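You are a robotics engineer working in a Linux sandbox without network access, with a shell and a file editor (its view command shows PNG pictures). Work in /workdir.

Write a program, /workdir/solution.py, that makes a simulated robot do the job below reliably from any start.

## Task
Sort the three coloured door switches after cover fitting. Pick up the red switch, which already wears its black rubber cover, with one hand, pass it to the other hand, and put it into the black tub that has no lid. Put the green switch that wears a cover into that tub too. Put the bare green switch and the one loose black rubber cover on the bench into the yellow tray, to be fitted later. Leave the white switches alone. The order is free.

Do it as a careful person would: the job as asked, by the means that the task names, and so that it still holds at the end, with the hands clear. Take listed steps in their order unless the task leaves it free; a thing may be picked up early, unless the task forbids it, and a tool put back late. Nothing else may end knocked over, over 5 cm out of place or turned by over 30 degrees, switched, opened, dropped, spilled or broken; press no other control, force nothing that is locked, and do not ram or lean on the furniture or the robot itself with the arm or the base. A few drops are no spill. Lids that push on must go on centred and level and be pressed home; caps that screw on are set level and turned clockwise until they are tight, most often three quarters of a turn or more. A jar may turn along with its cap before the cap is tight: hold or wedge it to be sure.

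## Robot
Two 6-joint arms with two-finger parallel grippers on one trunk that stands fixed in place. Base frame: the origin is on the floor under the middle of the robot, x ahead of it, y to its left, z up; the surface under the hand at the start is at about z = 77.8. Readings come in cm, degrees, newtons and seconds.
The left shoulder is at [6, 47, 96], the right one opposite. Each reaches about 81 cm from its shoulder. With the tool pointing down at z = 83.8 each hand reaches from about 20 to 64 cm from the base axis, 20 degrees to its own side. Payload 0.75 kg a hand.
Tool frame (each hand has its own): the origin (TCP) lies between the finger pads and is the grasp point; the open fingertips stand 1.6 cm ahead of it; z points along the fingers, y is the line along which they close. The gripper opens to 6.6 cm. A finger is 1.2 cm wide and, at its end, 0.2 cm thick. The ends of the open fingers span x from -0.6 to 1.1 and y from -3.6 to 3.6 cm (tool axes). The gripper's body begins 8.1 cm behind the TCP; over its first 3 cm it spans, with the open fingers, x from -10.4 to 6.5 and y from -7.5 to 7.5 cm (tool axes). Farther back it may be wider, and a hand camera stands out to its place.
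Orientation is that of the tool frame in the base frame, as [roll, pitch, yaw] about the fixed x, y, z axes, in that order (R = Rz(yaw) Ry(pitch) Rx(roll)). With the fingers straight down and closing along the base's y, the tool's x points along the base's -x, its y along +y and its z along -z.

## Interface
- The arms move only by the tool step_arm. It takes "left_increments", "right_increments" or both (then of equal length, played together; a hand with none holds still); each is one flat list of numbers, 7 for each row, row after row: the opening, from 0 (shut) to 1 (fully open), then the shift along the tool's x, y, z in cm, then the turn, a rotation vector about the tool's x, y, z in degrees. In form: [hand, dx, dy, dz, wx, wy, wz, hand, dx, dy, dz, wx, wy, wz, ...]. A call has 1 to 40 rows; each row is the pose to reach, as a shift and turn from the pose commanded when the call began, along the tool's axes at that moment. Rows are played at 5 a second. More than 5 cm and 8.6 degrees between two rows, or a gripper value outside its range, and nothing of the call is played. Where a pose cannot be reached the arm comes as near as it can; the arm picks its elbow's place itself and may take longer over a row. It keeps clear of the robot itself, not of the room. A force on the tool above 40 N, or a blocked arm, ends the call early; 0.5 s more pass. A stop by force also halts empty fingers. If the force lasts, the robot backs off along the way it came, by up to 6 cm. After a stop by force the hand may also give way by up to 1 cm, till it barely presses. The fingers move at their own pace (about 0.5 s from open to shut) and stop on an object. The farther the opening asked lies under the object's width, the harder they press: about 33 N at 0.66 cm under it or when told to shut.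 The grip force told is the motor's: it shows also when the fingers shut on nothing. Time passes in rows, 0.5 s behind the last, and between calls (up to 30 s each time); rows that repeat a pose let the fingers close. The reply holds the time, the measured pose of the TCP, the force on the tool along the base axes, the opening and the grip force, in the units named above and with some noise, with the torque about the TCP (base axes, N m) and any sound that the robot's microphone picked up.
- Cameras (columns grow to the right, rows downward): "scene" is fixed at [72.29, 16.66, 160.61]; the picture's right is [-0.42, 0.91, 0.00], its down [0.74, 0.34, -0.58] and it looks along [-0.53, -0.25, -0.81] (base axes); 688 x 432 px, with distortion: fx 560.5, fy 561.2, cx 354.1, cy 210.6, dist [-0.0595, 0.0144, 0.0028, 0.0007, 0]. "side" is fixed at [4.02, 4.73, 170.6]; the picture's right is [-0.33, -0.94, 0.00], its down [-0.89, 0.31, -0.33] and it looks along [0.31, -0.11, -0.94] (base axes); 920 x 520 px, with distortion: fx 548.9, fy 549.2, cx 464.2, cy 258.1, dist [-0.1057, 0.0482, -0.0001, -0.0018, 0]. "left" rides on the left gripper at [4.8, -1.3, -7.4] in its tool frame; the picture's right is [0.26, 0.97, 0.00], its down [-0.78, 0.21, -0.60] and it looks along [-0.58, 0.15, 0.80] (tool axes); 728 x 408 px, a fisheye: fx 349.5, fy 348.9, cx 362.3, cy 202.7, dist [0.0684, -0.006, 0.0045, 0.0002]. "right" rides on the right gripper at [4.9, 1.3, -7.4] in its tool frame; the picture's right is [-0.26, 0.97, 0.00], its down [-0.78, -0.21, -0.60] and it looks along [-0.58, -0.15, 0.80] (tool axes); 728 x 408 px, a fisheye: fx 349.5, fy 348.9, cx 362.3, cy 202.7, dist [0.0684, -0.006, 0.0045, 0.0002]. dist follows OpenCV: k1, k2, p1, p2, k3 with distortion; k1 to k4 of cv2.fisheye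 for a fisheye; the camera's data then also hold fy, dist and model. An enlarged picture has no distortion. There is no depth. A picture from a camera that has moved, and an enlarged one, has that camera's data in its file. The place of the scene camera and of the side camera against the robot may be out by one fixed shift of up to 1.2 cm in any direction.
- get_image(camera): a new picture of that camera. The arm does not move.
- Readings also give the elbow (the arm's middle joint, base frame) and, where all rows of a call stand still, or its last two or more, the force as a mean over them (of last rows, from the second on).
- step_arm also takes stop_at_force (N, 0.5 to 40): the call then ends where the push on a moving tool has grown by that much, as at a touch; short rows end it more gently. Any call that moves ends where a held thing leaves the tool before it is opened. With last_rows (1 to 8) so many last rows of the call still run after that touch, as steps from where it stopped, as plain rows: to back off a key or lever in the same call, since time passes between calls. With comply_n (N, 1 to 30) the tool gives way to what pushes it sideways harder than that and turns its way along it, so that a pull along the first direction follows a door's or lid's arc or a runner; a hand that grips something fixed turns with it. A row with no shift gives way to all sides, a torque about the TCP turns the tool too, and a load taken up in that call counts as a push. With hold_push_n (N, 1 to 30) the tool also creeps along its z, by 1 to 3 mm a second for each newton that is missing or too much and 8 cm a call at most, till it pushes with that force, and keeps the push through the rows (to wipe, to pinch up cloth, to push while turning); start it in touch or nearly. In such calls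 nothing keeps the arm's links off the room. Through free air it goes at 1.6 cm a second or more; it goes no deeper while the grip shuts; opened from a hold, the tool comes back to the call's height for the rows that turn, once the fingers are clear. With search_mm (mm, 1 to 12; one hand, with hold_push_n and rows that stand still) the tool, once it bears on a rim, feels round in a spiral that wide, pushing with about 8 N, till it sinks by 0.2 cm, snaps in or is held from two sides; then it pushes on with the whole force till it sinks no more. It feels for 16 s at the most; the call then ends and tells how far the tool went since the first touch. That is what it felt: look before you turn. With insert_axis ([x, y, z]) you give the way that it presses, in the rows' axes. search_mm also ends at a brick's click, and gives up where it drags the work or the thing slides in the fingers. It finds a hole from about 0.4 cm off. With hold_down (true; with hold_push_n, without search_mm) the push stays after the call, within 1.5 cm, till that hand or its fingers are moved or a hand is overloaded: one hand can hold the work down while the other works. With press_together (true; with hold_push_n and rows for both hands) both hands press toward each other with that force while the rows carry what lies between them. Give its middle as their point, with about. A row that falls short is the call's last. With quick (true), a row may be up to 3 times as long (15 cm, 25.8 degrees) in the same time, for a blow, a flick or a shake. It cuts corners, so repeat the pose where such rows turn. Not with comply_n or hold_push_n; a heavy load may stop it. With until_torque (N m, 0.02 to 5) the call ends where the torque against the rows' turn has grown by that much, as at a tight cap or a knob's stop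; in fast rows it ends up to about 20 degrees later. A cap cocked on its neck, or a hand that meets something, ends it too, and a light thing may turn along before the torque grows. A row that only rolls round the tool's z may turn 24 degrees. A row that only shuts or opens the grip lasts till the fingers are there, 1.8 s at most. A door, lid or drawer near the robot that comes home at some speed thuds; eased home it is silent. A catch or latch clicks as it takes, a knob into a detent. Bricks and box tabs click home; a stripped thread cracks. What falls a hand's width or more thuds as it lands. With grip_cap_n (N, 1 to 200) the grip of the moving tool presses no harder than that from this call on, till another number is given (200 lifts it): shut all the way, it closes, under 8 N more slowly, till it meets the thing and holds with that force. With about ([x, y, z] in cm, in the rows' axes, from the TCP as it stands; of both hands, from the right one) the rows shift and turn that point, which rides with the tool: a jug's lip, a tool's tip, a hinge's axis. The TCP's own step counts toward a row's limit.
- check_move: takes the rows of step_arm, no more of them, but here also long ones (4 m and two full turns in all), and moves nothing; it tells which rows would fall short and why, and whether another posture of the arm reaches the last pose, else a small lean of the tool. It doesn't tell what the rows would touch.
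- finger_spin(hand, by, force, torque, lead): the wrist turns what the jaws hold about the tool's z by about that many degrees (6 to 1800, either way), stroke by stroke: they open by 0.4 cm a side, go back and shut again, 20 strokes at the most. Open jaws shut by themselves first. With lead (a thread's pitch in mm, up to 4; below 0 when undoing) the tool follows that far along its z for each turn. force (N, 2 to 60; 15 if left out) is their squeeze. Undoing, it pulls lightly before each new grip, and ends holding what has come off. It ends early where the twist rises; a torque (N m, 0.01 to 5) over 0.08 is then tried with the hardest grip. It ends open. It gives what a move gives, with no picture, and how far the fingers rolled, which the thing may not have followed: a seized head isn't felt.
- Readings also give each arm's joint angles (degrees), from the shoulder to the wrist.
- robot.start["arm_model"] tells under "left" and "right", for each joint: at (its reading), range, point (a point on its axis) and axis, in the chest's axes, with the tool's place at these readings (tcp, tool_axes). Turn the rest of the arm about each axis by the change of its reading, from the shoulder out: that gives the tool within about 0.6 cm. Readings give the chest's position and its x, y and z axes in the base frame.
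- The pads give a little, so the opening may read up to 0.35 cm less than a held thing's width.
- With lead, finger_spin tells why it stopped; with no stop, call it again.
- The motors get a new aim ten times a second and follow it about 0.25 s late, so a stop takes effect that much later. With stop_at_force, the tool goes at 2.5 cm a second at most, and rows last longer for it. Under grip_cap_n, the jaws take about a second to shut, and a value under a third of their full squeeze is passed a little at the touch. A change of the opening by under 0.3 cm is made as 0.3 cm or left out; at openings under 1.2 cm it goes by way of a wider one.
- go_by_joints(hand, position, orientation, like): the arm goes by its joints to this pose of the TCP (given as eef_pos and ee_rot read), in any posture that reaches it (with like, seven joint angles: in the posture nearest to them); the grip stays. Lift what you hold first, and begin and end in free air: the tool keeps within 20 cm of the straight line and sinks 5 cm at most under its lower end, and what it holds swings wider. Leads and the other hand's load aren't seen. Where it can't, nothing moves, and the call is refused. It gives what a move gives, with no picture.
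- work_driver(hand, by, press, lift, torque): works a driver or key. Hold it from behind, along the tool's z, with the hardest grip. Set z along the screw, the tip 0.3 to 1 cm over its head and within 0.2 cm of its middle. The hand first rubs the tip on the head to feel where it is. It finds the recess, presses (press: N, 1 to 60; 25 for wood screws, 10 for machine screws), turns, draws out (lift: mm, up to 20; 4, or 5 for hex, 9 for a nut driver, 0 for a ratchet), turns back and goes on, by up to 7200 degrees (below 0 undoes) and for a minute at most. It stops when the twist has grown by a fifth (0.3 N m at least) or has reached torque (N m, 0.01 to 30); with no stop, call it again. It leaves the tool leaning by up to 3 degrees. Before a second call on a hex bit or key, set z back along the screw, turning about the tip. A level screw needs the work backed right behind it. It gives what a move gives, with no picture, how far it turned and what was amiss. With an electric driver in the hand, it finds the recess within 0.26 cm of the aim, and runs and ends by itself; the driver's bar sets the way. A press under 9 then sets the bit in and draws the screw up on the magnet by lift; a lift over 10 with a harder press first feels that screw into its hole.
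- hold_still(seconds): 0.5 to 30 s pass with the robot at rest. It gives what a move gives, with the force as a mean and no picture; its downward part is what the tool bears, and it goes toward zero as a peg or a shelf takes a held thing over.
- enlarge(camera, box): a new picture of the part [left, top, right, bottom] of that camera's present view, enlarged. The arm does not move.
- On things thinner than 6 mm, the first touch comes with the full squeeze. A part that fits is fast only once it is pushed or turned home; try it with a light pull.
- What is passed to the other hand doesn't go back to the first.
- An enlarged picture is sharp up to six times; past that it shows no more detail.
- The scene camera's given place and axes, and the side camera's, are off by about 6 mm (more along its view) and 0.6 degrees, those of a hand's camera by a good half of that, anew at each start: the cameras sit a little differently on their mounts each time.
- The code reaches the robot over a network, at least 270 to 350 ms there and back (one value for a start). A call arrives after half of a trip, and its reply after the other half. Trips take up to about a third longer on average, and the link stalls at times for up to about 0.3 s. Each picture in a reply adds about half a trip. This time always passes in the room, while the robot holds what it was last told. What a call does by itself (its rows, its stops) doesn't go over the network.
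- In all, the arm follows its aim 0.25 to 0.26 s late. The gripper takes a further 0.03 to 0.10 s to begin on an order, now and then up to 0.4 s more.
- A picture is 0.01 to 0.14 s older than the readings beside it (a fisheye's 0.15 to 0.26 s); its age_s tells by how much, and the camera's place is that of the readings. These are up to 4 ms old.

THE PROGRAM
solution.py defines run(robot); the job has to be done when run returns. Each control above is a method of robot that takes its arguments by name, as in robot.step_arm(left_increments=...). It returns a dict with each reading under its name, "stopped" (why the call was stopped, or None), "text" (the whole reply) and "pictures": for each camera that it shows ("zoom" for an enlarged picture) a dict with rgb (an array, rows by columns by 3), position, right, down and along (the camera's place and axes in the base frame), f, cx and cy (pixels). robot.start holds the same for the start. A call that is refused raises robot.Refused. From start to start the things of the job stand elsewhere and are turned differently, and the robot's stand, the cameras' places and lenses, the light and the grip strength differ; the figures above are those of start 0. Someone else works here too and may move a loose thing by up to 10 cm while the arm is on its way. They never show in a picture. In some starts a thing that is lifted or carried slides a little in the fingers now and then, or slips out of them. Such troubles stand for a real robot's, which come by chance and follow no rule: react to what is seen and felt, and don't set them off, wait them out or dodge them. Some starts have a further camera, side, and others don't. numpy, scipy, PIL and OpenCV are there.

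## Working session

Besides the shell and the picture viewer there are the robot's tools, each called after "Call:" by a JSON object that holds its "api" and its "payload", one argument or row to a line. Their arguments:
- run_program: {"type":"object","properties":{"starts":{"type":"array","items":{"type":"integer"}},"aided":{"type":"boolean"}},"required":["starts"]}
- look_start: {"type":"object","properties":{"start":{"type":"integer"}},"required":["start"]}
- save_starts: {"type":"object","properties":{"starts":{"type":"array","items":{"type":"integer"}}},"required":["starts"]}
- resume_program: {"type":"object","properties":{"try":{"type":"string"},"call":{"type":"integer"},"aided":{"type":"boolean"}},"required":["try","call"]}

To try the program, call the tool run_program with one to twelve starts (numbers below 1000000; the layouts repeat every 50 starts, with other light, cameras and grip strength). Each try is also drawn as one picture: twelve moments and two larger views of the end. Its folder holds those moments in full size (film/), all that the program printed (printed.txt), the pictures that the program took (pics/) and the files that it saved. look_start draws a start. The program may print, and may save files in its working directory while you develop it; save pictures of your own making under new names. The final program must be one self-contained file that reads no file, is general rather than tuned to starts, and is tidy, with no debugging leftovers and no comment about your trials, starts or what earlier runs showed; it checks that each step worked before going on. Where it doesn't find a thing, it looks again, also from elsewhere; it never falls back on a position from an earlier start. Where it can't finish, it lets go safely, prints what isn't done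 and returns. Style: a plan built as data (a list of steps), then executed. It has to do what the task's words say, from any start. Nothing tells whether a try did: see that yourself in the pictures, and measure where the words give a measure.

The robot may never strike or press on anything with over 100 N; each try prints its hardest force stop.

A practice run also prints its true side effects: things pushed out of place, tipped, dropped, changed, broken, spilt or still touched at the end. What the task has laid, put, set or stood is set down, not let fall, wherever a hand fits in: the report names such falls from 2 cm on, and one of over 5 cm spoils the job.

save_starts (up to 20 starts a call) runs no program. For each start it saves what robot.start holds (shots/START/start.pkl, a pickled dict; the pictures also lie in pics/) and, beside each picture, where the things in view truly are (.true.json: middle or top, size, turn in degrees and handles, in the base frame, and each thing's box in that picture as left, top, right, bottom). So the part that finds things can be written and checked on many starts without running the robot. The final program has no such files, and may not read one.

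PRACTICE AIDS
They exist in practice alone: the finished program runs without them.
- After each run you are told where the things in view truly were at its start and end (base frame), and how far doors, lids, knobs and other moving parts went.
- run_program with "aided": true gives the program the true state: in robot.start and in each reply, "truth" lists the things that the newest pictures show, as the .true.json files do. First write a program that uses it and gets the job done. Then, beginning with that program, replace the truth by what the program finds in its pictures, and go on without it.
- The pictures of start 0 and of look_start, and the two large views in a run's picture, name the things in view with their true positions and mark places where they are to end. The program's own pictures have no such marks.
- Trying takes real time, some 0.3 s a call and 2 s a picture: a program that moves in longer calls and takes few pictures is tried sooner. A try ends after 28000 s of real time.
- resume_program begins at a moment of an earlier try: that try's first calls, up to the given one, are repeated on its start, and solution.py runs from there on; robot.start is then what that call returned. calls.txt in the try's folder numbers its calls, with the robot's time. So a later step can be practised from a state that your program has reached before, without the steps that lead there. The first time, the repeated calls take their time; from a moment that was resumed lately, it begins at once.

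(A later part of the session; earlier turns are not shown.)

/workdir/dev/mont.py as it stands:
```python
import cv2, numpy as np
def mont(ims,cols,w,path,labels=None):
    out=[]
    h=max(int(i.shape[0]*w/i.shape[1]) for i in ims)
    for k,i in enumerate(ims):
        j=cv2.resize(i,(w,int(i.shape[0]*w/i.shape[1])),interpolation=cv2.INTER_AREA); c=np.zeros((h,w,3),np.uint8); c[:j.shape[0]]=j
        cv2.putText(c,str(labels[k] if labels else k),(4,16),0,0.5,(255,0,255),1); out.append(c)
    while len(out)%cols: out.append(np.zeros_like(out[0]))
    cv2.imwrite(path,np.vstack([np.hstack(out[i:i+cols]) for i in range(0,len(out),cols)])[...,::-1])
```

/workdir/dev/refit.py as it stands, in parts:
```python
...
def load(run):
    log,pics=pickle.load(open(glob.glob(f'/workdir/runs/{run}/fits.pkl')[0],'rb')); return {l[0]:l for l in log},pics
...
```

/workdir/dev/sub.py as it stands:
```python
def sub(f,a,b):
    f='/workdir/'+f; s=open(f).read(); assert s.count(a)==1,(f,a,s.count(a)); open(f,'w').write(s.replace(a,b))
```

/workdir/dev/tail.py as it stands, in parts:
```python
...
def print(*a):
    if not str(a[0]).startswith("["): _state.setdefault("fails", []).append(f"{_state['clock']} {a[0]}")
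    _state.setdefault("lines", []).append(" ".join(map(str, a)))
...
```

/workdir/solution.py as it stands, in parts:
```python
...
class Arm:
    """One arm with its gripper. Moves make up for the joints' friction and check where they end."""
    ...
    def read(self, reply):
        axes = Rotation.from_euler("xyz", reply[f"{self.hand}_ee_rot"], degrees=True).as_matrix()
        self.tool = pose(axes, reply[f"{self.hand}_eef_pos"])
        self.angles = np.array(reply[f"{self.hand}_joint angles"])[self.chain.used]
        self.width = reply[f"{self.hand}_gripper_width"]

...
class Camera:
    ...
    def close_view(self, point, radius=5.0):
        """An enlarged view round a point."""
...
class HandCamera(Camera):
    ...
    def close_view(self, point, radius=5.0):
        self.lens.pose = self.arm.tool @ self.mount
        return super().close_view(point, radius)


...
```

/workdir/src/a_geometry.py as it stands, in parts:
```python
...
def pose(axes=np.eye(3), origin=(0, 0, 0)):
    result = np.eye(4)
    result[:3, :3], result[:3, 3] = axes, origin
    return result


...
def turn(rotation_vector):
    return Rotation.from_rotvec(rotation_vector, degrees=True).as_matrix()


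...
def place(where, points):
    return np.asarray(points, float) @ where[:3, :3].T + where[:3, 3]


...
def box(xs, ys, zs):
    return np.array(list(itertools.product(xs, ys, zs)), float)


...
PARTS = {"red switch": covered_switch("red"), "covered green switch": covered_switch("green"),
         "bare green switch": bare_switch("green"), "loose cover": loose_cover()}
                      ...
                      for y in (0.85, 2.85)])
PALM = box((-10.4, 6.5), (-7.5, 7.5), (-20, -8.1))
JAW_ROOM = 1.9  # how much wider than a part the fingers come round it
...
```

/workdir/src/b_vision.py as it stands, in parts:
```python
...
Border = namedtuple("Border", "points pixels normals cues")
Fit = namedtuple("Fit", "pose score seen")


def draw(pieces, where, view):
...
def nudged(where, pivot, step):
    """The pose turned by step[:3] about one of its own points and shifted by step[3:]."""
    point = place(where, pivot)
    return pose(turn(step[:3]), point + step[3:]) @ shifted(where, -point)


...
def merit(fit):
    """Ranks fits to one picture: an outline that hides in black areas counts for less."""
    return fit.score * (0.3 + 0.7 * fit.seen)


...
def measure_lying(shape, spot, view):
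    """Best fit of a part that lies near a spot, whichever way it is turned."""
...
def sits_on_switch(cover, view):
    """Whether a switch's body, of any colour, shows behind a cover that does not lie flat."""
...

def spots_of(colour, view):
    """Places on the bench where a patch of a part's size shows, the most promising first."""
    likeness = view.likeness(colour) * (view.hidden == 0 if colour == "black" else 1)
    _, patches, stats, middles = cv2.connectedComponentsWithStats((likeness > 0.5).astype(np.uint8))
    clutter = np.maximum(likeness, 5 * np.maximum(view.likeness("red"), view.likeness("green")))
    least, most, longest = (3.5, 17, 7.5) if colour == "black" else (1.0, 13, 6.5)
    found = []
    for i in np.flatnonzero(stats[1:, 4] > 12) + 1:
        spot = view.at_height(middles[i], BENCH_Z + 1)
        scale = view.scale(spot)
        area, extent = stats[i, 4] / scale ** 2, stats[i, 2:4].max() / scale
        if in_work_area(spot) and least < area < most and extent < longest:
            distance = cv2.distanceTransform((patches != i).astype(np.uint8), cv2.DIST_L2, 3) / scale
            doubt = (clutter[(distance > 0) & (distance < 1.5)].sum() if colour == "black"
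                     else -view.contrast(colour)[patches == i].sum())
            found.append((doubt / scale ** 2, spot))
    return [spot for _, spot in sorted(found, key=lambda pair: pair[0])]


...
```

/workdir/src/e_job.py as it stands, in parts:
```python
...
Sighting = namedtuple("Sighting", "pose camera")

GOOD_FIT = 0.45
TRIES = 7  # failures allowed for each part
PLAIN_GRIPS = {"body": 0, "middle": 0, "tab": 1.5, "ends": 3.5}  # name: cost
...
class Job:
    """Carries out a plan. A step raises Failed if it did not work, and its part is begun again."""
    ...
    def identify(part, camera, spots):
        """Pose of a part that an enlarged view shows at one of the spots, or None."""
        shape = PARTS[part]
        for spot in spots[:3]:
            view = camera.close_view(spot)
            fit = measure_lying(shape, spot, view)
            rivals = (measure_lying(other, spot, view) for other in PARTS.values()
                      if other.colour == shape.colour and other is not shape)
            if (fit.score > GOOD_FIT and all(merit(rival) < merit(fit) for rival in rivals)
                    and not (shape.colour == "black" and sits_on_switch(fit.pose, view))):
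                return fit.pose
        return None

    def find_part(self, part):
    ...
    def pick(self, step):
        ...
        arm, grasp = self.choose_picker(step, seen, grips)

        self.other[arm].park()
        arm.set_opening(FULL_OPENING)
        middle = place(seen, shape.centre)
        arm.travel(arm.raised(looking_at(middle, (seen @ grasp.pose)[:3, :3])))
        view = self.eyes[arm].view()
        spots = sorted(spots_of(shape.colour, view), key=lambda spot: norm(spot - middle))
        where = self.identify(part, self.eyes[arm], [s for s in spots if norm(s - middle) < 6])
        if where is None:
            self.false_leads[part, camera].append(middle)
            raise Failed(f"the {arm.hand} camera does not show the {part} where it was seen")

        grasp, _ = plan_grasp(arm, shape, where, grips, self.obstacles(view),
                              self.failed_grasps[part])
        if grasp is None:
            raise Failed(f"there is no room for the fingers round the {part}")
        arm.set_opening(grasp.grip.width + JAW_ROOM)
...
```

View /workdir/view/a.png

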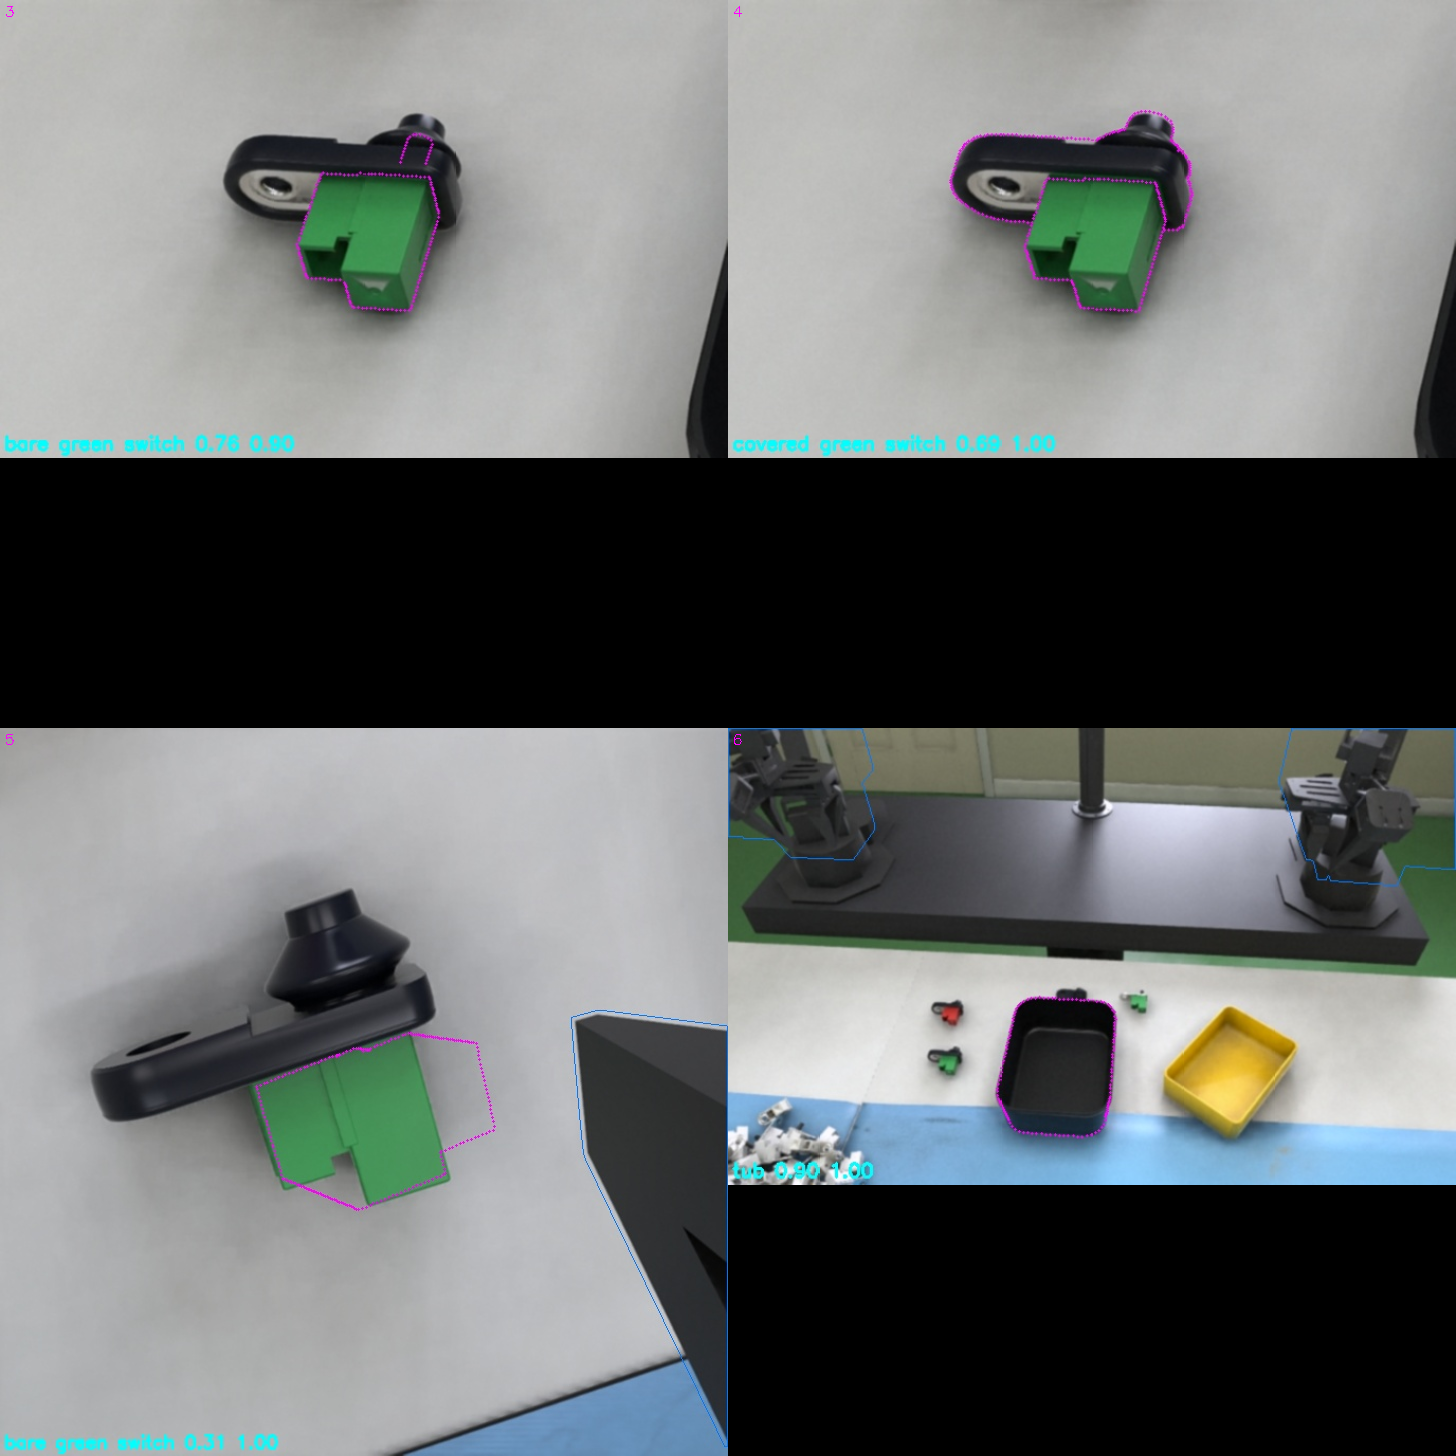

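```bash
cd /workdir && cat dev/refit.py dev/lib.py dev/show.py && python3 - <<'E'
import re,glob,numpy as np
rows=[]
for f in sorted(glob.glob('runs/0[01]*_start*/trace.txt')):
    L=[re.search(r'#(\d+) measure_lying (\w+) green switch sc ([\d.]+) seen ([\d.]+) at \[(.*?)\]',l) for l in open(f)]
    L=[m for m in L if m]
    for a,b in zip(L,L[1:]):
        if int(b[1])==int(a[1])+1 and a[2]!=b[2]:
            d={a[2]:(float(a[3]),float(a[4])),b[2]:(float(b[3]),float(b[4]))}
            y=float(a[5].split()[1]); rows.append((y<-5,d['bare'][0],d['covered'][0]))
r=np.array(rows)
for t in (0,1):
    s=r[r[:,0]==t]; print('covered' if t else 'bare',len(s),'bare sc',np.percentile(s[:,1],[0,10,50,90,100]),'cov sc',np.percentile(s[:,2],[0,10,50,90,100]))
E
```

```text
from lib import *
def load(run):
    log,pics=pickle.load(open(glob.glob(f'/workdir/runs/{run}/fits.pkl')[0],'rb')); return {l[0]:l for l in log},pics
def view_of(l,pics):
    i,cam,gains,P,hid=l[5]; p=dict(pics[i]); p['rgb']=cv2.imdecode(p['png'],1)
    v=View(p,gains); v.pose=P; v.hidden=np.unpackbits(hid)[:v.hidden.size].reshape(v.hidden.shape)
    if 'dist' not in p: v=v.shrunk(min(1,70/v.scale(l[6][:3,3])))
    return v
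if __name__=='__main__':
    log,pics=load(sys.argv[1]); ims=[];ns=[int(x) for x in sys.argv[2:]]
    for n in ns:
        l=log[n]; v=view_of(l,pics); sh=SHAPES[l[2]]; args=l[3][:1] if l[1]=='measure_lying' else l[3]
        t0=time.time()
        f=globals()[l[1]](sh,*args[:1],v,*args[1:],**l[4])
        print(n,l[1],l[2],f'was {l[7]:.2f} now {f.score:.2f} seen {f.seen:.2f}',place(f.pose,sh.centre),f.pose[:3,0],f.pose[:3,1],f'{time.time()-t0:.1f}s', sits_on_switch(f.pose,v) if sh.colour=='black' else '')
        ims.append(overlay(v,[(sh,f.pose)]))
    cols=4 if len(ns)>6 else 3 if len(ns)>4 else 2 if len(ns)>1 else 1
    mont(ims,cols,min(1700//cols,728),'/workdir/view/a.png',ns)
import sys, glob, pickle, json, time
sys.path.insert(0,'/workdir/dev')
from mont import mont
exec(''.join(open(f).read() for f in sorted(glob.glob('/workdir/src/*.py'))))
np.set_printoptions(precision=2,suppress=True,linewidth=200)
def toolpose(r,h): return pose(Rotation.from_euler('xyz',r[h+'_ee_rot'],degrees=True).as_matrix(),r[h+'_eef_pos'])
def overlay(view,items,hid=True):
    im=np.clip(view.rgb,0,255).astype(np.uint8).copy()
    if hid:
        cs,_=cv2.findContours(view.hidden,cv2.RETR_LIST,cv2.CHAIN_APPROX_NONE); cv2.drawContours(im,cs,-1,(0,120,255),1)
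    for shape,T in items:
        e,_=border(shape,T,view)
        for u in e.pixels: cv2.circle(im,(int(round(u[0])),int(round(u[1]))),1,(255,0,255),-1)
    return im
def truth(s):
    th={}
    for f in glob.glob(f'/workdir/shots/{s}/pics/*.true.json'):
        for t in json.load(open(f))['things']: th[(t['name'],tuple(t['centre']))]=t
    return list(th.values())
import sys,cv2
sys.path.insert(0,'/workdir/dev')
from mont import mont
import glob
run=glob.glob(f'/workdir/runs/{sys.argv[1]}')[0]; ns=[int(x) for x in sys.argv[2:]]
ims=[cv2.imread(f'{run}/fit_{n:03d}.jpg')[...,::-1] for n in ns]
cols=4 if len(ns)>6 else 3 if len(ns)>4 else 2 if len(ns)>1 else 1
mont(ims,cols,min(1700//cols,728),'/workdir/view/a.png',ns)
bare 94 bare sc [0.39  0.623 0.81  0.88  0.92 ] cov sc [0.14  0.17  0.21  0.321 0.85 ]
covered 114 bare sc [0.28  0.316 0.495 0.71  0.85 ] cov sc [0.25 0.68 0.76 0.87 0.89]
```

```bash
cd /workdir && python3 - <<'E'
import re,glob,numpy as np
for f in sorted(glob.glob('runs/0[01]*_start*/trace.txt')):
    L=[re.search(r'#(\d+) measure_lying (\w+) green switch sc ([\d.]+) seen ([\d.]+) at \[(.*?)\]',l) for l in open(f)]
    L=[m for m in L if m]
    for a,b in zip(L,L[1:]):
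        if int(b[1])==int(a[1])+1 and a[2]!=b[2]:
            d={a[2]:(float(a[3]),float(a[4]),a[1]),b[2]:(float(b[3]),float(b[4]),b[1])}
            y=float(a[5].split()[1]); c=d['covered'][0]
            if (y<-5 and c<0.62) or (y>-5 and c>0.33): print(f[5:-10],a[5],d)
E
```

```text
007_start1 39.24  3.93 79.05 {'covered': (0.65, 0.63, '66'), 'bare': (0.67, 0.96, '67')}
007_start1 42.07  5.67 78.95 {'covered': (0.73, 0.99, '70'), 'bare': (0.47, 0.93, '71')}
007_start1 42.35  5.67 78.67 {'bare': (0.47, 0.93, '71'), 'covered': (0.85, 0.83, '72')}
007_start1 41.59  5.04 78.98 {'covered': (0.85, 0.83, '72'), 'bare': (0.39, 1.0, '73')}
007_start1 39.38  3.93 78.96 {'covered': (0.63, 0.71, '81'), 'bare': (0.67, 0.95, '82')}
007_start1 42.07  5.67 78.95 {'covered': (0.73, 0.99, '85'), 'bare': (0.45, 0.93, '86')}
007_start1 42.35  5.67 78.67 {'bare': (0.45, 0.93, '86'), 'covered': (0.7, 0.89, '87')}
007_start1 41.58  5.03 78.94 {'covered': (0.7, 0.89, '87'), 'bare': (0.46, 1.0, '88')}
008_start7  45.23 -16.83  78.67 {'bare': (0.74, 0.91, '43'), 'covered': (0.25, 1.0, '44')}
010_start23  44.03 -17.65  78.7  {'bare': (0.76, 0.9, '45'), 'covered': (0.25, 1.0, '46')}
```

```bash
cd /workdir && sed -n '/pick covered green/,/grasp/p' runs/010_start23/trace.txt | cut -c1-170; sed -n '/pick covered green/,/grasp/p' runs/008_start7/trace.txt | cut -c1-170; python3 dev/show.py 010_start23 44 45 46 47
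```

```text
[ 163.0] ===== pick covered green switch tub
[ 163.0]    #41 rate tub sc 0.90 seen 1.00 at [45.07 -0.16 81.19] moved [0. 0. 0.] rot [0. 0. 0.]
[ 163.0]    #42 rate tray sc 0.77 seen 1.00 at [42.99 23.53 79.98] moved [0. 0. 0.] rot [0. 0. 0.]
[ 163.0]    #43 measure_lying covered green switch sc 0.20 seen 1.00 at [46.39 21.78 79.59] x [-0.4   0.86  0.3 ] y [-0.19  0.24 -0.95]
[ 163.0]    #44 measure_lying covered green switch sc 0.69 seen 1.00 at [ 43.98 -17.58  78.94] x [-0.02  1.   -0.02] y [-1.   -0.02  0.  ]
[ 163.0]    #45 measure_lying bare green switch sc 0.76 seen 0.90 at [ 44.03 -17.65  78.7 ] x [-0.01  1.   -0.02] y [-1.   -0.02 -0.03]
[ 163.0]    #46 measure_lying covered green switch sc 0.25 seen 1.00 at [45.7  22.6  79.15] x [-0.51  0.86  0.09] y [-0.86 -0.49 -0.15]
[ 163.0]    #47 measure_lying covered green switch sc 0.79 seen 1.00 at [ 44.04 -16.48  78.91] x [ 0.  1. -0.] y [-1.    0.    0.03]
[ 163.0]    #48 measure_lying bare green switch sc 0.28 seen 0.89 at [ 44.26 -16.54  78.68] x [ 0.    1.   -0.01] y [-1.  0.  0.]
[ 178.5]    #49 measure_lying covered green switch sc 0.77 seen 1.00 at [ 45.03 -16.79  78.96] x [-0.09  1.   -0.02] y [-1.   -0.09 -0.02]
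[ 178.5]    #50 measure_lying bare green switch sc 0.34 seen 0.90 at [ 45.24 -16.8   78.78] x [-0.08  1.    0.01] y [-0.98 -0.08  0.16]
[ 178.5]    #51 refine tub sc 1.00 seen 0.05 at [45.84  2.06 80.88] moved [-0.18  0.71  0.04] rot [ 0. -0.  0.]
[ 178.5]    #52 refine tray sc 0.00 seen 0.00 at [43.94 25.04 79.63] moved [0. 0. 0.] rot [0. 0. 0.]
[ 183.8]    right opening 4.3 -> 4.3 force 0.0 F [3.3, -1.7, -1.4] [-19.6, -13.9, -2.7]
[ 185.6]    grasp right body axis [1. 0. 0.] along [ 0.    0.21 -0.98] q [35.91 49.62 63.39  4.89 76.82 29.5 ]
[ 175.1] ===== pick covered green switch tub
[ 175.1]    #39 rate tub sc 0.80 seen 1.00 at [46.17  0.7  81.2 ] moved [0. 0. 0.] rot [0. 0. 0.]
[ 175.1]    #40 rate tray sc 0.74 seen 1.00 at [41.08 31.61 80.2 ] moved [0. 0. 0.] rot [0. 0. 0.]
[ 175.1]    #41 measure_lying covered green switch sc 0.22 seen 1.00 at [44.16 29.31 79.53] x [-0.15  0.93  0.35] y [-0.24  0.31 -0.92]
[ 175.1]    #42 measure_lying covered green switch sc 0.68 seen 1.00 at [ 45.28 -16.64  78.92] x [-0.02  1.    0.01] y [-1.   -0.02  0.01]
[ 175.1]    #43 measure_lying bare green switch sc 0.74 seen 0.91 at [ 45.23 -16.83  78.67] x [-0.01  1.   -0.01] y [-1.   -0.01 -0.  ]
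[ 175.1]    #44 measure_lying covered green switch sc 0.25 seen 1.00 at [42.87 28.31 79.03] x [-0.44  0.9   0.07] y [-0.9  -0.44 -0.04]
[ 175.1]    #45 measure_lying covered green switch sc 0.78 seen 1.00 at [ 44.49 -16.62  78.97] x [ 0.    1.   -0.01] y [-1.    0.   -0.03]
[ 175.1]    #46 measure_lying bare green switch sc 0.30 seen 1.00 at [ 45.95 -15.12  79.3 ] x [-0.49 -0.81  0.32] y [-0.1  -0.31 -0.94]
[ 193.5]    #47 measure_lying covered green switch sc 0.87 seen 0.99 at [ 43.98 -16.9   78.99] x [ 0.02  1.   -0.04] y [-1.    0.02  0.05]
[ 193.5]    #48 measure_lying bare green switch sc 0.34 seen 1.00 at [ 44.76 -16.63  80.11] x [ 0.05 -0.1  -0.99] y [-0.01 -1.    0.1 ]
[ 193.5]    #49 refine tub sc 1.00 seen 0.08 at [46.19  0.48 81.19] moved [ 0.02 -0.22 -0.01] rot [-0.  0. -0.]
[ 193.5]    #50 refine tray sc 0.00 seen 0.00 at [41.08 31.61 80.2 ] moved [0. 0. 0.] rot [0. 0. 0.]
[ 201.0]    right opening 2.6 -> 2.76 force 0.1 F [2.7, -1.5, -0.2] [14.4, 10.1, -1.5]
[ 208.5]    grasp right tab axis [0. 1. 0.] along [ 0.21  0.   -0.98] q [ 32.96  34.07  93.19  12.34  50.21 116.83]
```

View /workdir/view/a.png

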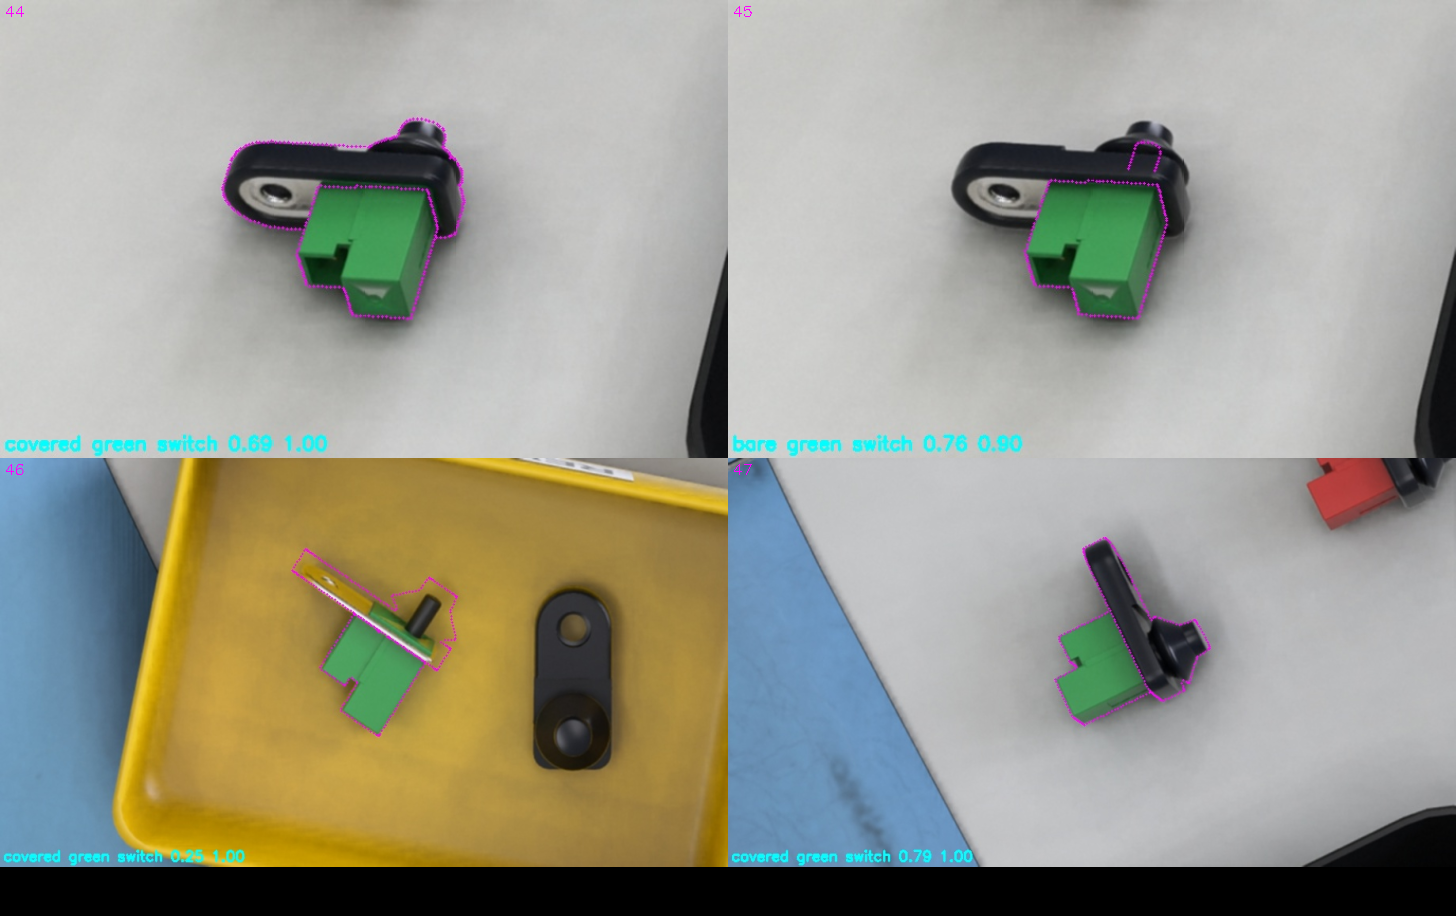

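Call:
{"api": "save_starts", "payload": {
  "starts": [51,102,203,1004,2505,7006,10007,33308,77709,100010,123411,250012,333313,456714,500015,654316,777717,888818,900019,999920]
}}

```text
shots/51: start.pkl, pics/000_scene.true.json, pics/000_right.true.json, pics/000_left.true.json, pics/000_side.true.json
shots/102: start.pkl, pics/000_scene.true.json, pics/000_right.true.json, pics/000_left.true.json, pics/000_side.true.json
shots/203: start.pkl, pics/000_scene.true.json, pics/000_right.true.json, pics/000_left.true.json, pics/000_side.true.json
shots/1004: start.pkl, pics/000_scene.true.json, pics/000_right.true.json, pics/000_left.true.json, pics/000_side.true.json
shots/2505: start.pkl, pics/000_scene.true.json, pics/000_right.true.json, pics/000_left.true.json, pics/000_side.true.json
shots/7006: start.pkl, pics/000_scene.true.json, pics/000_right.true.json, pics/000_left.true.json, pics/000_side.true.json
shots/10007: start.pkl, pics/000_scene.true.json, pics/000_right.true.json, pics/000_left.true.json, pics/000_side.true.json
shots/33308: start.pkl, pics/000_scene.true.json, pics/000_right.true.json, pics/000_left.true.json, pics/000_side.true.json
shots/77709: start.pkl, pics/000_scene.true.json, pics/000_right.true.json, pics/000_left.true.json, pics/000_side.true.json
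shots/100010: start.pkl, pics/000_scene.true.json, pics/000_right.true.json, pics/000_left.true.json, pics/000_side.true.json
shots/123411: start.pkl, pics/000_scene.true.json, pics/000_right.true.json, pics/000_left.true.json, pics/000_side.true.json
shots/250012: start.pkl, pics/000_scene.true.json, pics/000_right.true.json, pics/000_left.true.json, pics/000_side.true.json
shots/333313: start.pkl, pics/000_scene.true.json, pics/000_right.true.json, pics/000_left.true.json, pics/000_side.true.json
shots/456714: start.pkl, pics/000_scene.true.json, pics/000_right.true.json, pics/000_left.true.json, pics/000_side.true.json
shots/500015: start.pkl, pics/000_scene.true.json, pics/000_right.true.json, pics/000_left.true.json, pics/000_side.true.json
shots/654316: start.pkl, pics/000_scene.true.json, pics/000_right.true.json, pics/000_left.true.json, pics/000_side.true.json
shots/777717: start.pkl, pics/000_scene.true.json, pics/000_right.true.json, pics/000_left.true.json, pics/000_side.true.json
shots/888818: start.pkl, pics/000_scene.true.json, pics/000_right.true.json, pics/000_left.true.json, pics/000_side.true.json
shots/900019: start.pkl, pics/000_scene.true.json, pics/000_right.true.json, pics/000_left.true.json, pics/000_side.true.json
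shots/999920: start.pkl, pics/000_scene.true.json, pics/000_right.true.json, pics/000_left.true.json, pics/000_side.true.json
```

```bash
cd /workdir && for d in shots/*; do echo -n "$(basename $d):$(ls $d/pics | grep -c side.png) "; done; cat dev/build.sh dev/sub.py
```

```text
0:1 1:1 10:1 100010:1 10007:1 1004:1 102:1 11:1 12:1 123411:1 13:1 14:1 15:1 16:1 17:1 18:1 19:1 2:1 20:1 203:1 21:1 22:1 23:1 24:1 25:1 250012:1 2505:1 26:1 27:1 28:1 29:1 3:1 30:1 31:1 32:1 33:1 33308:1 333313:1 34:1 35:1 36:1 37:1 38:1 39:1 4:1 456714:1 5:1 500015:1 51:1 6:1 654316:1 7:1 7006:1 77709:1 777717:1 8:1 888818:1 9:1 900019:1 999920:1 #!/bin/sh
cd /workdir
if [ "$1" = final ]; then cat src/*.py > solution.py; else cat src/*.py dev/tail.py > solution.py; fi
python3 -m pyflakes solution.py 2>/dev/null; python3 -c "import solution" && wc -l solution.py; rm -rf __pycache__
def sub(f,a,b):
    f='/workdir/'+f; s=open(f).read(); assert s.count(a)==1,(f,a,s.count(a)); open(f,'w').write(s.replace(a,b))
```

```bash
cd /workdir && cat > /tmp/e.py <<'E'
import sys; sys.path.insert(0,'/workdir/dev')
from sub import sub
sub('src/a_geometry.py','PALM = box((-10.4, 6.5), (-7.5, 7.5), (-20, -8.1))',
'PALM = np.vstack([box((-10.4, 6.5), (-7.5, 7.5), [-8.1]), box((-13.5, 6.5), (-7.5, 7.5), (-11, -20))])')
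sub('src/e_job.py','''        shape = PARTS[part]
        for spot in spots[:3]:
            view = camera.close_view(spot)
            fit = measure_lying(shape, spot, view)
            rivals = (measure_lying(other, spot, view) for other in PARTS.values()
                      if other.colour == shape.colour and other is not shape)
            if (fit.score > GOOD_FIT and all(merit(rival) < merit(fit) for rival in rivals)
                    and not (shape.colour == "black" and sits_on_switch(fit.pose, view))):
                return fit.pose
        return None
''','''        for spot in spots[:3]:
            view = camera.close_view(spot)
            fit = measure_lying(PARTS[part], spot, view)
            if fit.score > GOOD_FIT and not belongs_to_covered_switch(part, fit.pose, view):
                return fit.pose
        return None
''')
sub('src/e_job.py','GOOD_FIT = 0.45\n','')
sub('src/b_vision.py','Fit = namedtuple("Fit", "pose score seen")\n','Fit = namedtuple("Fit", "pose score seen")\nGOOD_FIT = 0.45\n')
sub('src/b_vision.py','''def spots_of(colour, view):''','''def belongs_to_covered_switch(part, where, view):
    """A loose cover's outline and a bare switch's each fit one half of a covered switch, too."""
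    if part == "bare green switch":
        spot = place(where, PARTS[part].centre)
        return measure_lying(PARTS["covered green switch"], spot, view).score > GOOD_FIT
    return part == "loose cover" and sits_on_switch(where, view)


def spots_of(colour, view):''')
sub('src/e_job.py','''        where = self.identify(part, self.eyes[arm], [s for s in spots if norm(s - middle) < 6])
''','''        spots = [spot for spot in spots[:2] if norm(spot - middle) < 6] + [middle]
        where = self.identify(part, self.eyes[arm], spots)
''')
E
python3 /tmp/e.py
cat > dev/faults.py <<'E'


# ================================================================ fault injection (development only)
_F = {}
_init = Job.__init__
def _job_init(self, robot, plan):
    rng = _F["rng"] = np.random.default_rng(int(abs(sum(robot.start["left_eef_pos"]) + 7 * sum(robot.start["right_eef_pos"])) * 100) + _SEED)
    if rng.random() < _P_NOSIDE:
        robot.start = dict(robot.start); robot.start["pictures"] = {k: v for k, v in robot.start["pictures"].items() if k != "side"}
        print("FAULT no side camera")
    _init(self, robot, plan); _F["job"] = self
    _F["drop"] = {p: rng.uniform(4, 150 if p == "red switch" else 62) for p in PARTS if rng.random() < _P_DROP}
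    _F["rows"] = Counter()
    _F["moved"] = {p for p in PARTS if rng.random() < _P_MOVE}
    _F["slide"] = {p: rng.uniform(4, 150 if p == "red switch" else 80) for p in PARTS if rng.random() < _P_SLIDE}
Job.__init__ = _job_init
_send = Arm.send
def _faulty_send(arm, rows):
    part = arm.load and arm.load.part; job = _F["job"]
    both = all(a.load for a in job.arms)
    if part and not both and len(rows) > 4:
        n0 = _F["rows"][part]; _F["rows"][part] += len(rows)
        if _F["slide"].get(part, 1e9) < _F["rows"][part]:
            del _F["slide"][part]; rng = _F["rng"]
            d = np.r_[0, rng.uniform(-15, 15), 0, rng.uniform(-.4, .4), 0, rng.uniform(-.4, .4)]
            arm.load = arm.load._replace(pose=pose(turn(d[:3]), d[3:] + Z - turn(d[:3]) @ Z) @ arm.load.pose); print(f"FAULT slide {part} {d}")
        if _F["drop"].get(part, 1e9) < _F["rows"][part]:
            k = max(int(_F["drop"].pop(part) - n0), 1); rows = rows[:k][:30]
            flat = [(0, *r) for r in rows] + [((arm.load.width + 2) / 6.6 if arm.load.width < 4.5 else 1, *rows[-1])] * 4 + [(0, *rows[-1])] * 6
            arm.read(arm.robot.step_arm(**{f"{arm.hand}_increments": [float(x) for r in flat for x in r]}))
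            print(f"FAULT drop {part} from {arm.hand} at {arm.tool[:3,3]} width {arm.width}")
            return "injected slip"
    return _send(arm, rows)
Arm.send = _faulty_send
_find = Job.find_part
def _faulty_find(self, part):
    s = _find(self, part)
    if part in _F["moved"]:
        _F["moved"].remove(part); rng = _F["rng"]; d = turn(Z * rng.uniform(0, 360)) @ X * rng.uniform(2, 10)
        print(f"FAULT moved {part} {d}")
        return Sighting(nudged(s.pose, PARTS[part].centre, np.r_[0, 0, rng.uniform(-40, 40), d]), s.camera)
    return s
Job.find_part = _faulty_find
E
cat > dev/build.sh <<'E'
#!/bin/sh
cd /workdir
if [ "$1" = final ]; then cat src/*.py > solution.py
elif [ "$1" = faults ]; then cat src/*.py dev/tail.py dev/faults.py > solution.py; echo "_P_DROP, _P_MOVE, _P_SLIDE, _P_NOSIDE, _SEED = $2" >> solution.py
else cat src/*.py dev/tail.py > solution.py; fi
python3 -m pyflakes solution.py 2>/dev/null; python3 -c "import solution" && wc -l solution.py; rm -rf __pycache__
E
sh dev/build.sh faults "0.8, 0.3, 0.0, 0.5, 0" && python3 dev/t7.py | cut -c1-230
```

```text
1599 solution.py
===== 0 (np.float64(46.0), np.float64(-4.0)) [32.0, 19.4, 80.0] 5.0
bare green switch grasp body cost 2.69 0.0s left at [32.02  6.5  79.42] z[-0.21  0.   -0.98] y[0. 1. 0.] q[53. 42. 78. 10. 67. 49.]
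   put cost 2.68 0.5s in cont [-3.    1.    1.61] nb inf gap 2.4 left at [29.95 18.98 80.11] z[-0.15  0.15 -0.98] y[ 0.99  0.01 -0.15] q[ 49.  27. 106.   1.  59. -42.]
loose cover grasp middle cost 2.08 0.0s left at [30.   -3.82 79.42] z[ 0.   -0.21 -0.98] y[-1.  0. -0.] q[ 63.  46.  71.   7.  52. 149.]
   put cost 3.07 0.4s in cont [ 3.   -0.    1.63] nb 2.7 gap 2.3 left at [34.88 20.2  80.09] z[ 0.15 -0.15 -0.98] y[-0.99 -0.01 -0.15] q[ 43.  19. 120.   1.  29. 132.]
covered green switch grasp body cost 2.86 0.0s right at [ 46.17 -20.5   79.48] z[-0.21  0.   -0.98] y[0. 1. 0.] q[31. 44. 74.  6. 72. 28.]
   put cost 3.98 0.6s in cont [-3.63 -0.    1.84] nb inf gap 2.0 right at [42.94 -3.35 80.78] z[ 0.15  0.15 -0.98] y[-0.01  0.99  0.15] q[50. 46. 68. -1. 54. 51.]
red switch grasp tab cost 2.28 0.0s right at [ 35.24 -25.38  79.48] z[ 0.    0.21 -0.98] y[ 1. -0.  0.] q[ 31.  19. 123.  19.  34. 106.]
   meet cost 1.05 0.1s grip [0. 0. 1.] along [-1.  0.  0.] x [ 0.  1. -0.]
     right at [29.45 -1.9  90.37] z[-0.    0.78 -0.63] y[ 1.  0. -0.] q[ 52.  18. 113.  81.  29.  74.] 
     left at [31.6   1.55 92.43] z[-0.   -0.78 -0.63] y[-0.    0.63 -0.78] q[ 49.  18. 108.  72.  32.  -7.]
   put cost 10.87 1.3s in cont [1.82 0.   2.57] nb 2.2 gap 1.6 left at [46.81 -2.   81.74] z[ 0.29 -0.29 -0.91] y[-0.96 -0.04 -0.29] q[ 51.  52.  57.  -3.  47. 143.]
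===== 1 (np.float64(46.0), np.float64(6.0)) [45.1, 29.5, 80.2] 112.0
bare green switch grasp body cost 2.69 0.0s left at [32.02 16.5  79.42] z[-0.21  0.   -0.98] y[0. 1. 0.] q[ 45.  31. 101.  10.  58.  39.]
   put cost 2.30 0.3s in cont [-3.    1.    1.71] nb inf gap 2.7 left at [45.74 27.82 80.23] z[-0.   -0.21 -0.98] y[-0.5   0.85 -0.18] q[ 21.  29. 102.  16.  46.  40.]
loose cover grasp middle cost 1.65 0.0s left at [30.    5.9  79.48] z[ 0. -0. -1.] y[-1.  0. -0.] q[ 60.  37.  87.   0.  56. 150.]
   put cost 3.18 0.6s in cont [ 3.   -1.    1.84] nb 1.9 gap 2.2 left at [45.05 32.77 80.38] z[ 0.    0.21 -0.98] y[-0.87  0.49  0.1 ] q[ 25.  30. 100. -13.  56.  93.]
covered green switch grasp tab cost 3.78 0.0s right at [ 44.24 -13.38  79.48] z[ 0.    0.21 -0.98] y[ 1. -0.  0.] q[ 38.  39.  85.  13.  49. 120.]
   put cost 10.23 1.1s in cont [-3.63  0.    2.68] nb inf gap 1.9 right at [42.42  6.86 82.3 ] z[ 0.    0.56 -0.83] y[-1.  0.  0.] q[ 50.  54.  55.  29.  48. -56.]
red switch grasp tab cost 2.28 0.0s right at [ 35.24 -15.38  79.48] z[ 0.    0.21 -0.98] y[ 1. -0.  0.] q[ 43.  27. 108.  14.  38. 122.]
   meet cost 1.05 0.1s grip [0. 0. 1.] along [-1.  0.  0.] x [ 0.  1. -0.]
     right at [29.45 -1.9  90.37] z[-0.    0.78 -0.63] y[ 1.  0. -0.] q[ 52.  18. 113.  81.  29.  74.] 
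     left at [31.6   1.55 92.43] z[-0.   -0.78 -0.63] y[-0.    0.63 -0.78] q[ 49.  18. 108.  72.  32.  -8.]
   put cost 4.39 0.5s in cont [ 1.82 -0.    2.72] nb 2.2 gap 3.0 left at [47.04  7.77 82.24] z[ 0.15 -0.15 -0.98] y[-0.99 -0.01 -0.15] q[ 44.  44.  69.   0.  55. 133.]
===== 3 (np.float64(46.0), np.float64(1.0)) [44.3, 21.1, 80.2] -103.0
bare green switch grasp body cost 2.69 0.0s left at [32.02 11.5  79.42] z[-0.21  0.   -0.98] y[0. 1. 0.] q[50. 36. 90. 10. 62. 44.]
   put cost 2.22 0.2s in cont [ 3.   -0.    1.61] nb inf gap 2.5 left at [44.78 19.2  80.11] z[-0.15 -0.15 -0.98] y[-0.01  0.99 -0.15] q[31. 38. 84. 13. 61. 24.]
loose cover grasp middle cost 1.88 0.0s left at [30.    0.3  79.48] z[ 0. -0. -1.] y[ 1. -0.  0.] q[ 63.  46.  71.  -0.  64. -27.]
   put cost 3.67 0.8s in cont [-3.   -0.    1.74] nb 2.1 gap 2.1 left at [45.23 23.73 80.19] z[ 0.    0.21 -0.98] y[0.5  0.85 0.18] q[ 35.  37.  86. -11.  64.  10.]
covered green switch grasp body cost 3.51 0.0s right at [ 46.17 -15.5   79.48] z[-0.21  0.   -0.98] y[0. 1. 0.] q[35. 50. 63.  7. 77. 33.]
   put cost 7.05 1.5s in cont [-3.63 -0.    2.1 ] nb inf gap 1.5 right at [42.76  1.46 81.28] z[ 0.29  0.29 -0.91] y[-0.04  0.96  0.29] q[54. 46. 70. -6. 41. 57.]
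red switch grasp tab cost 2.28 0.0s right at [ 35.24 -20.38  79.48] z[ 0.    0.21 -0.98] y[ 1. -0.  0.] q[ 38.  22. 116.  17.  35. 114.]
   meet cost 1.05 0.1s grip [0. 0. 1.] along [-1.  0.  0.] x [ 0.  1. -0.]
     right at [29.45 -1.9  90.37] z[-0.    0.78 -0.63] y[ 1.  0. -0.] q[ 52.  18. 113.  81.  29.  74.] 
     left at [31.6   1.55 92.43] z[-0.   -0.78 -0.63] y[-0.    0.63 -0.78] q[ 49.  18. 108.  72.  32.  -8.]
   put cost 6.11 1.6s in cont [1.82 1.63 2.89] nb 2.0 gap 2.6 left at [46.67  1.57 82.98] z[ 0.29 -0.29 -0.91] y[0.96 0.04 0.29] q[ 49.  45.  69.  -2.  43. -40.]
===== 5 (np.float64(50.0), np.float64(1.0)) [44.5, 28.6, 80.0] -148.0
bare green switch grasp body cost 2.69 0.0s left at [37.02 11.5  79.42] z[-0.21  0.   -0.98] y[0. 1. 0.] q[45. 41. 80.  9. 68. 41.]
   put cost 2.44 0.4s in cont [ 3.   -1.    1.71] nb inf gap 2.7 left at [42.9  27.42 80.23] z[-0.21  0.   -0.98] y[ 0.85  0.5  -0.18] q[ 25.  33.  93.   6.  64. -38.]
loose cover grasp middle cost 1.89 0.0s left at [35.    1.18 79.42] z[ 0.   -0.21 -0.98] y[-1.  0. -0.] q[ 55.  43.  77.   9.  50. 140.]
   put cost 3.41 0.7s in cont [-3.   -0.    1.73] nb 2.6 gap 2.6 left at [46.68 30.56 80.21] z[ 0.21 -0.   -0.98] y[-0.85 -0.5  -0.18] q[ 24.  26. 108.  -8.  36. 150.]
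covered green switch grasp tab cost 3.78 0.0s right at [ 49.24 -18.38  79.48] z[ 0.    0.21 -0.98] y[ 1. -0.  0.] q[ 29.  41.  81.  13.  53. 112.]
   put cost 10.05 1.2s in cont [-3.63  0.    2.68] nb inf gap 1.9 right at [47.42  1.86 82.3 ] z[ 0.    0.56 -0.83] y[-1.  0.  0.] q[ 42.  54.  56.  32.  51. -64.]
red switch grasp tab cost 2.28 0.0s right at [ 40.24 -20.38  79.48] z[ 0.    0.21 -0.98] y[ 1. -0.  0.] q[ 33.  28. 106.  16.  41. 112.]
   meet cost 1.05 0.1s grip [0. 0. 1.] along [-1.  0.  0.] x [ 0.  1. -0.]
     right at [34.45 -1.9  90.37] z[-0.    0.78 -0.63] y[ 1.  0. -0.] q[ 46.  23. 104.  74.  34.  78.] 
     left at [36.59  1.55 92.43] z[-0.   -0.78 -0.63] y[-0.    0.63 -0.78] q[44. 24. 99. 67. 37. -4.]
   put cost 10.21 1.5s in cont [1.82 1.63 2.89] nb 2.9 gap 2.6 left at [51.67  1.57 82.98] z[ 0.29 -0.29 -0.91] y[0.96 0.04 0.29] q[ 45.  53.  53.   0.  50. -45.]
```

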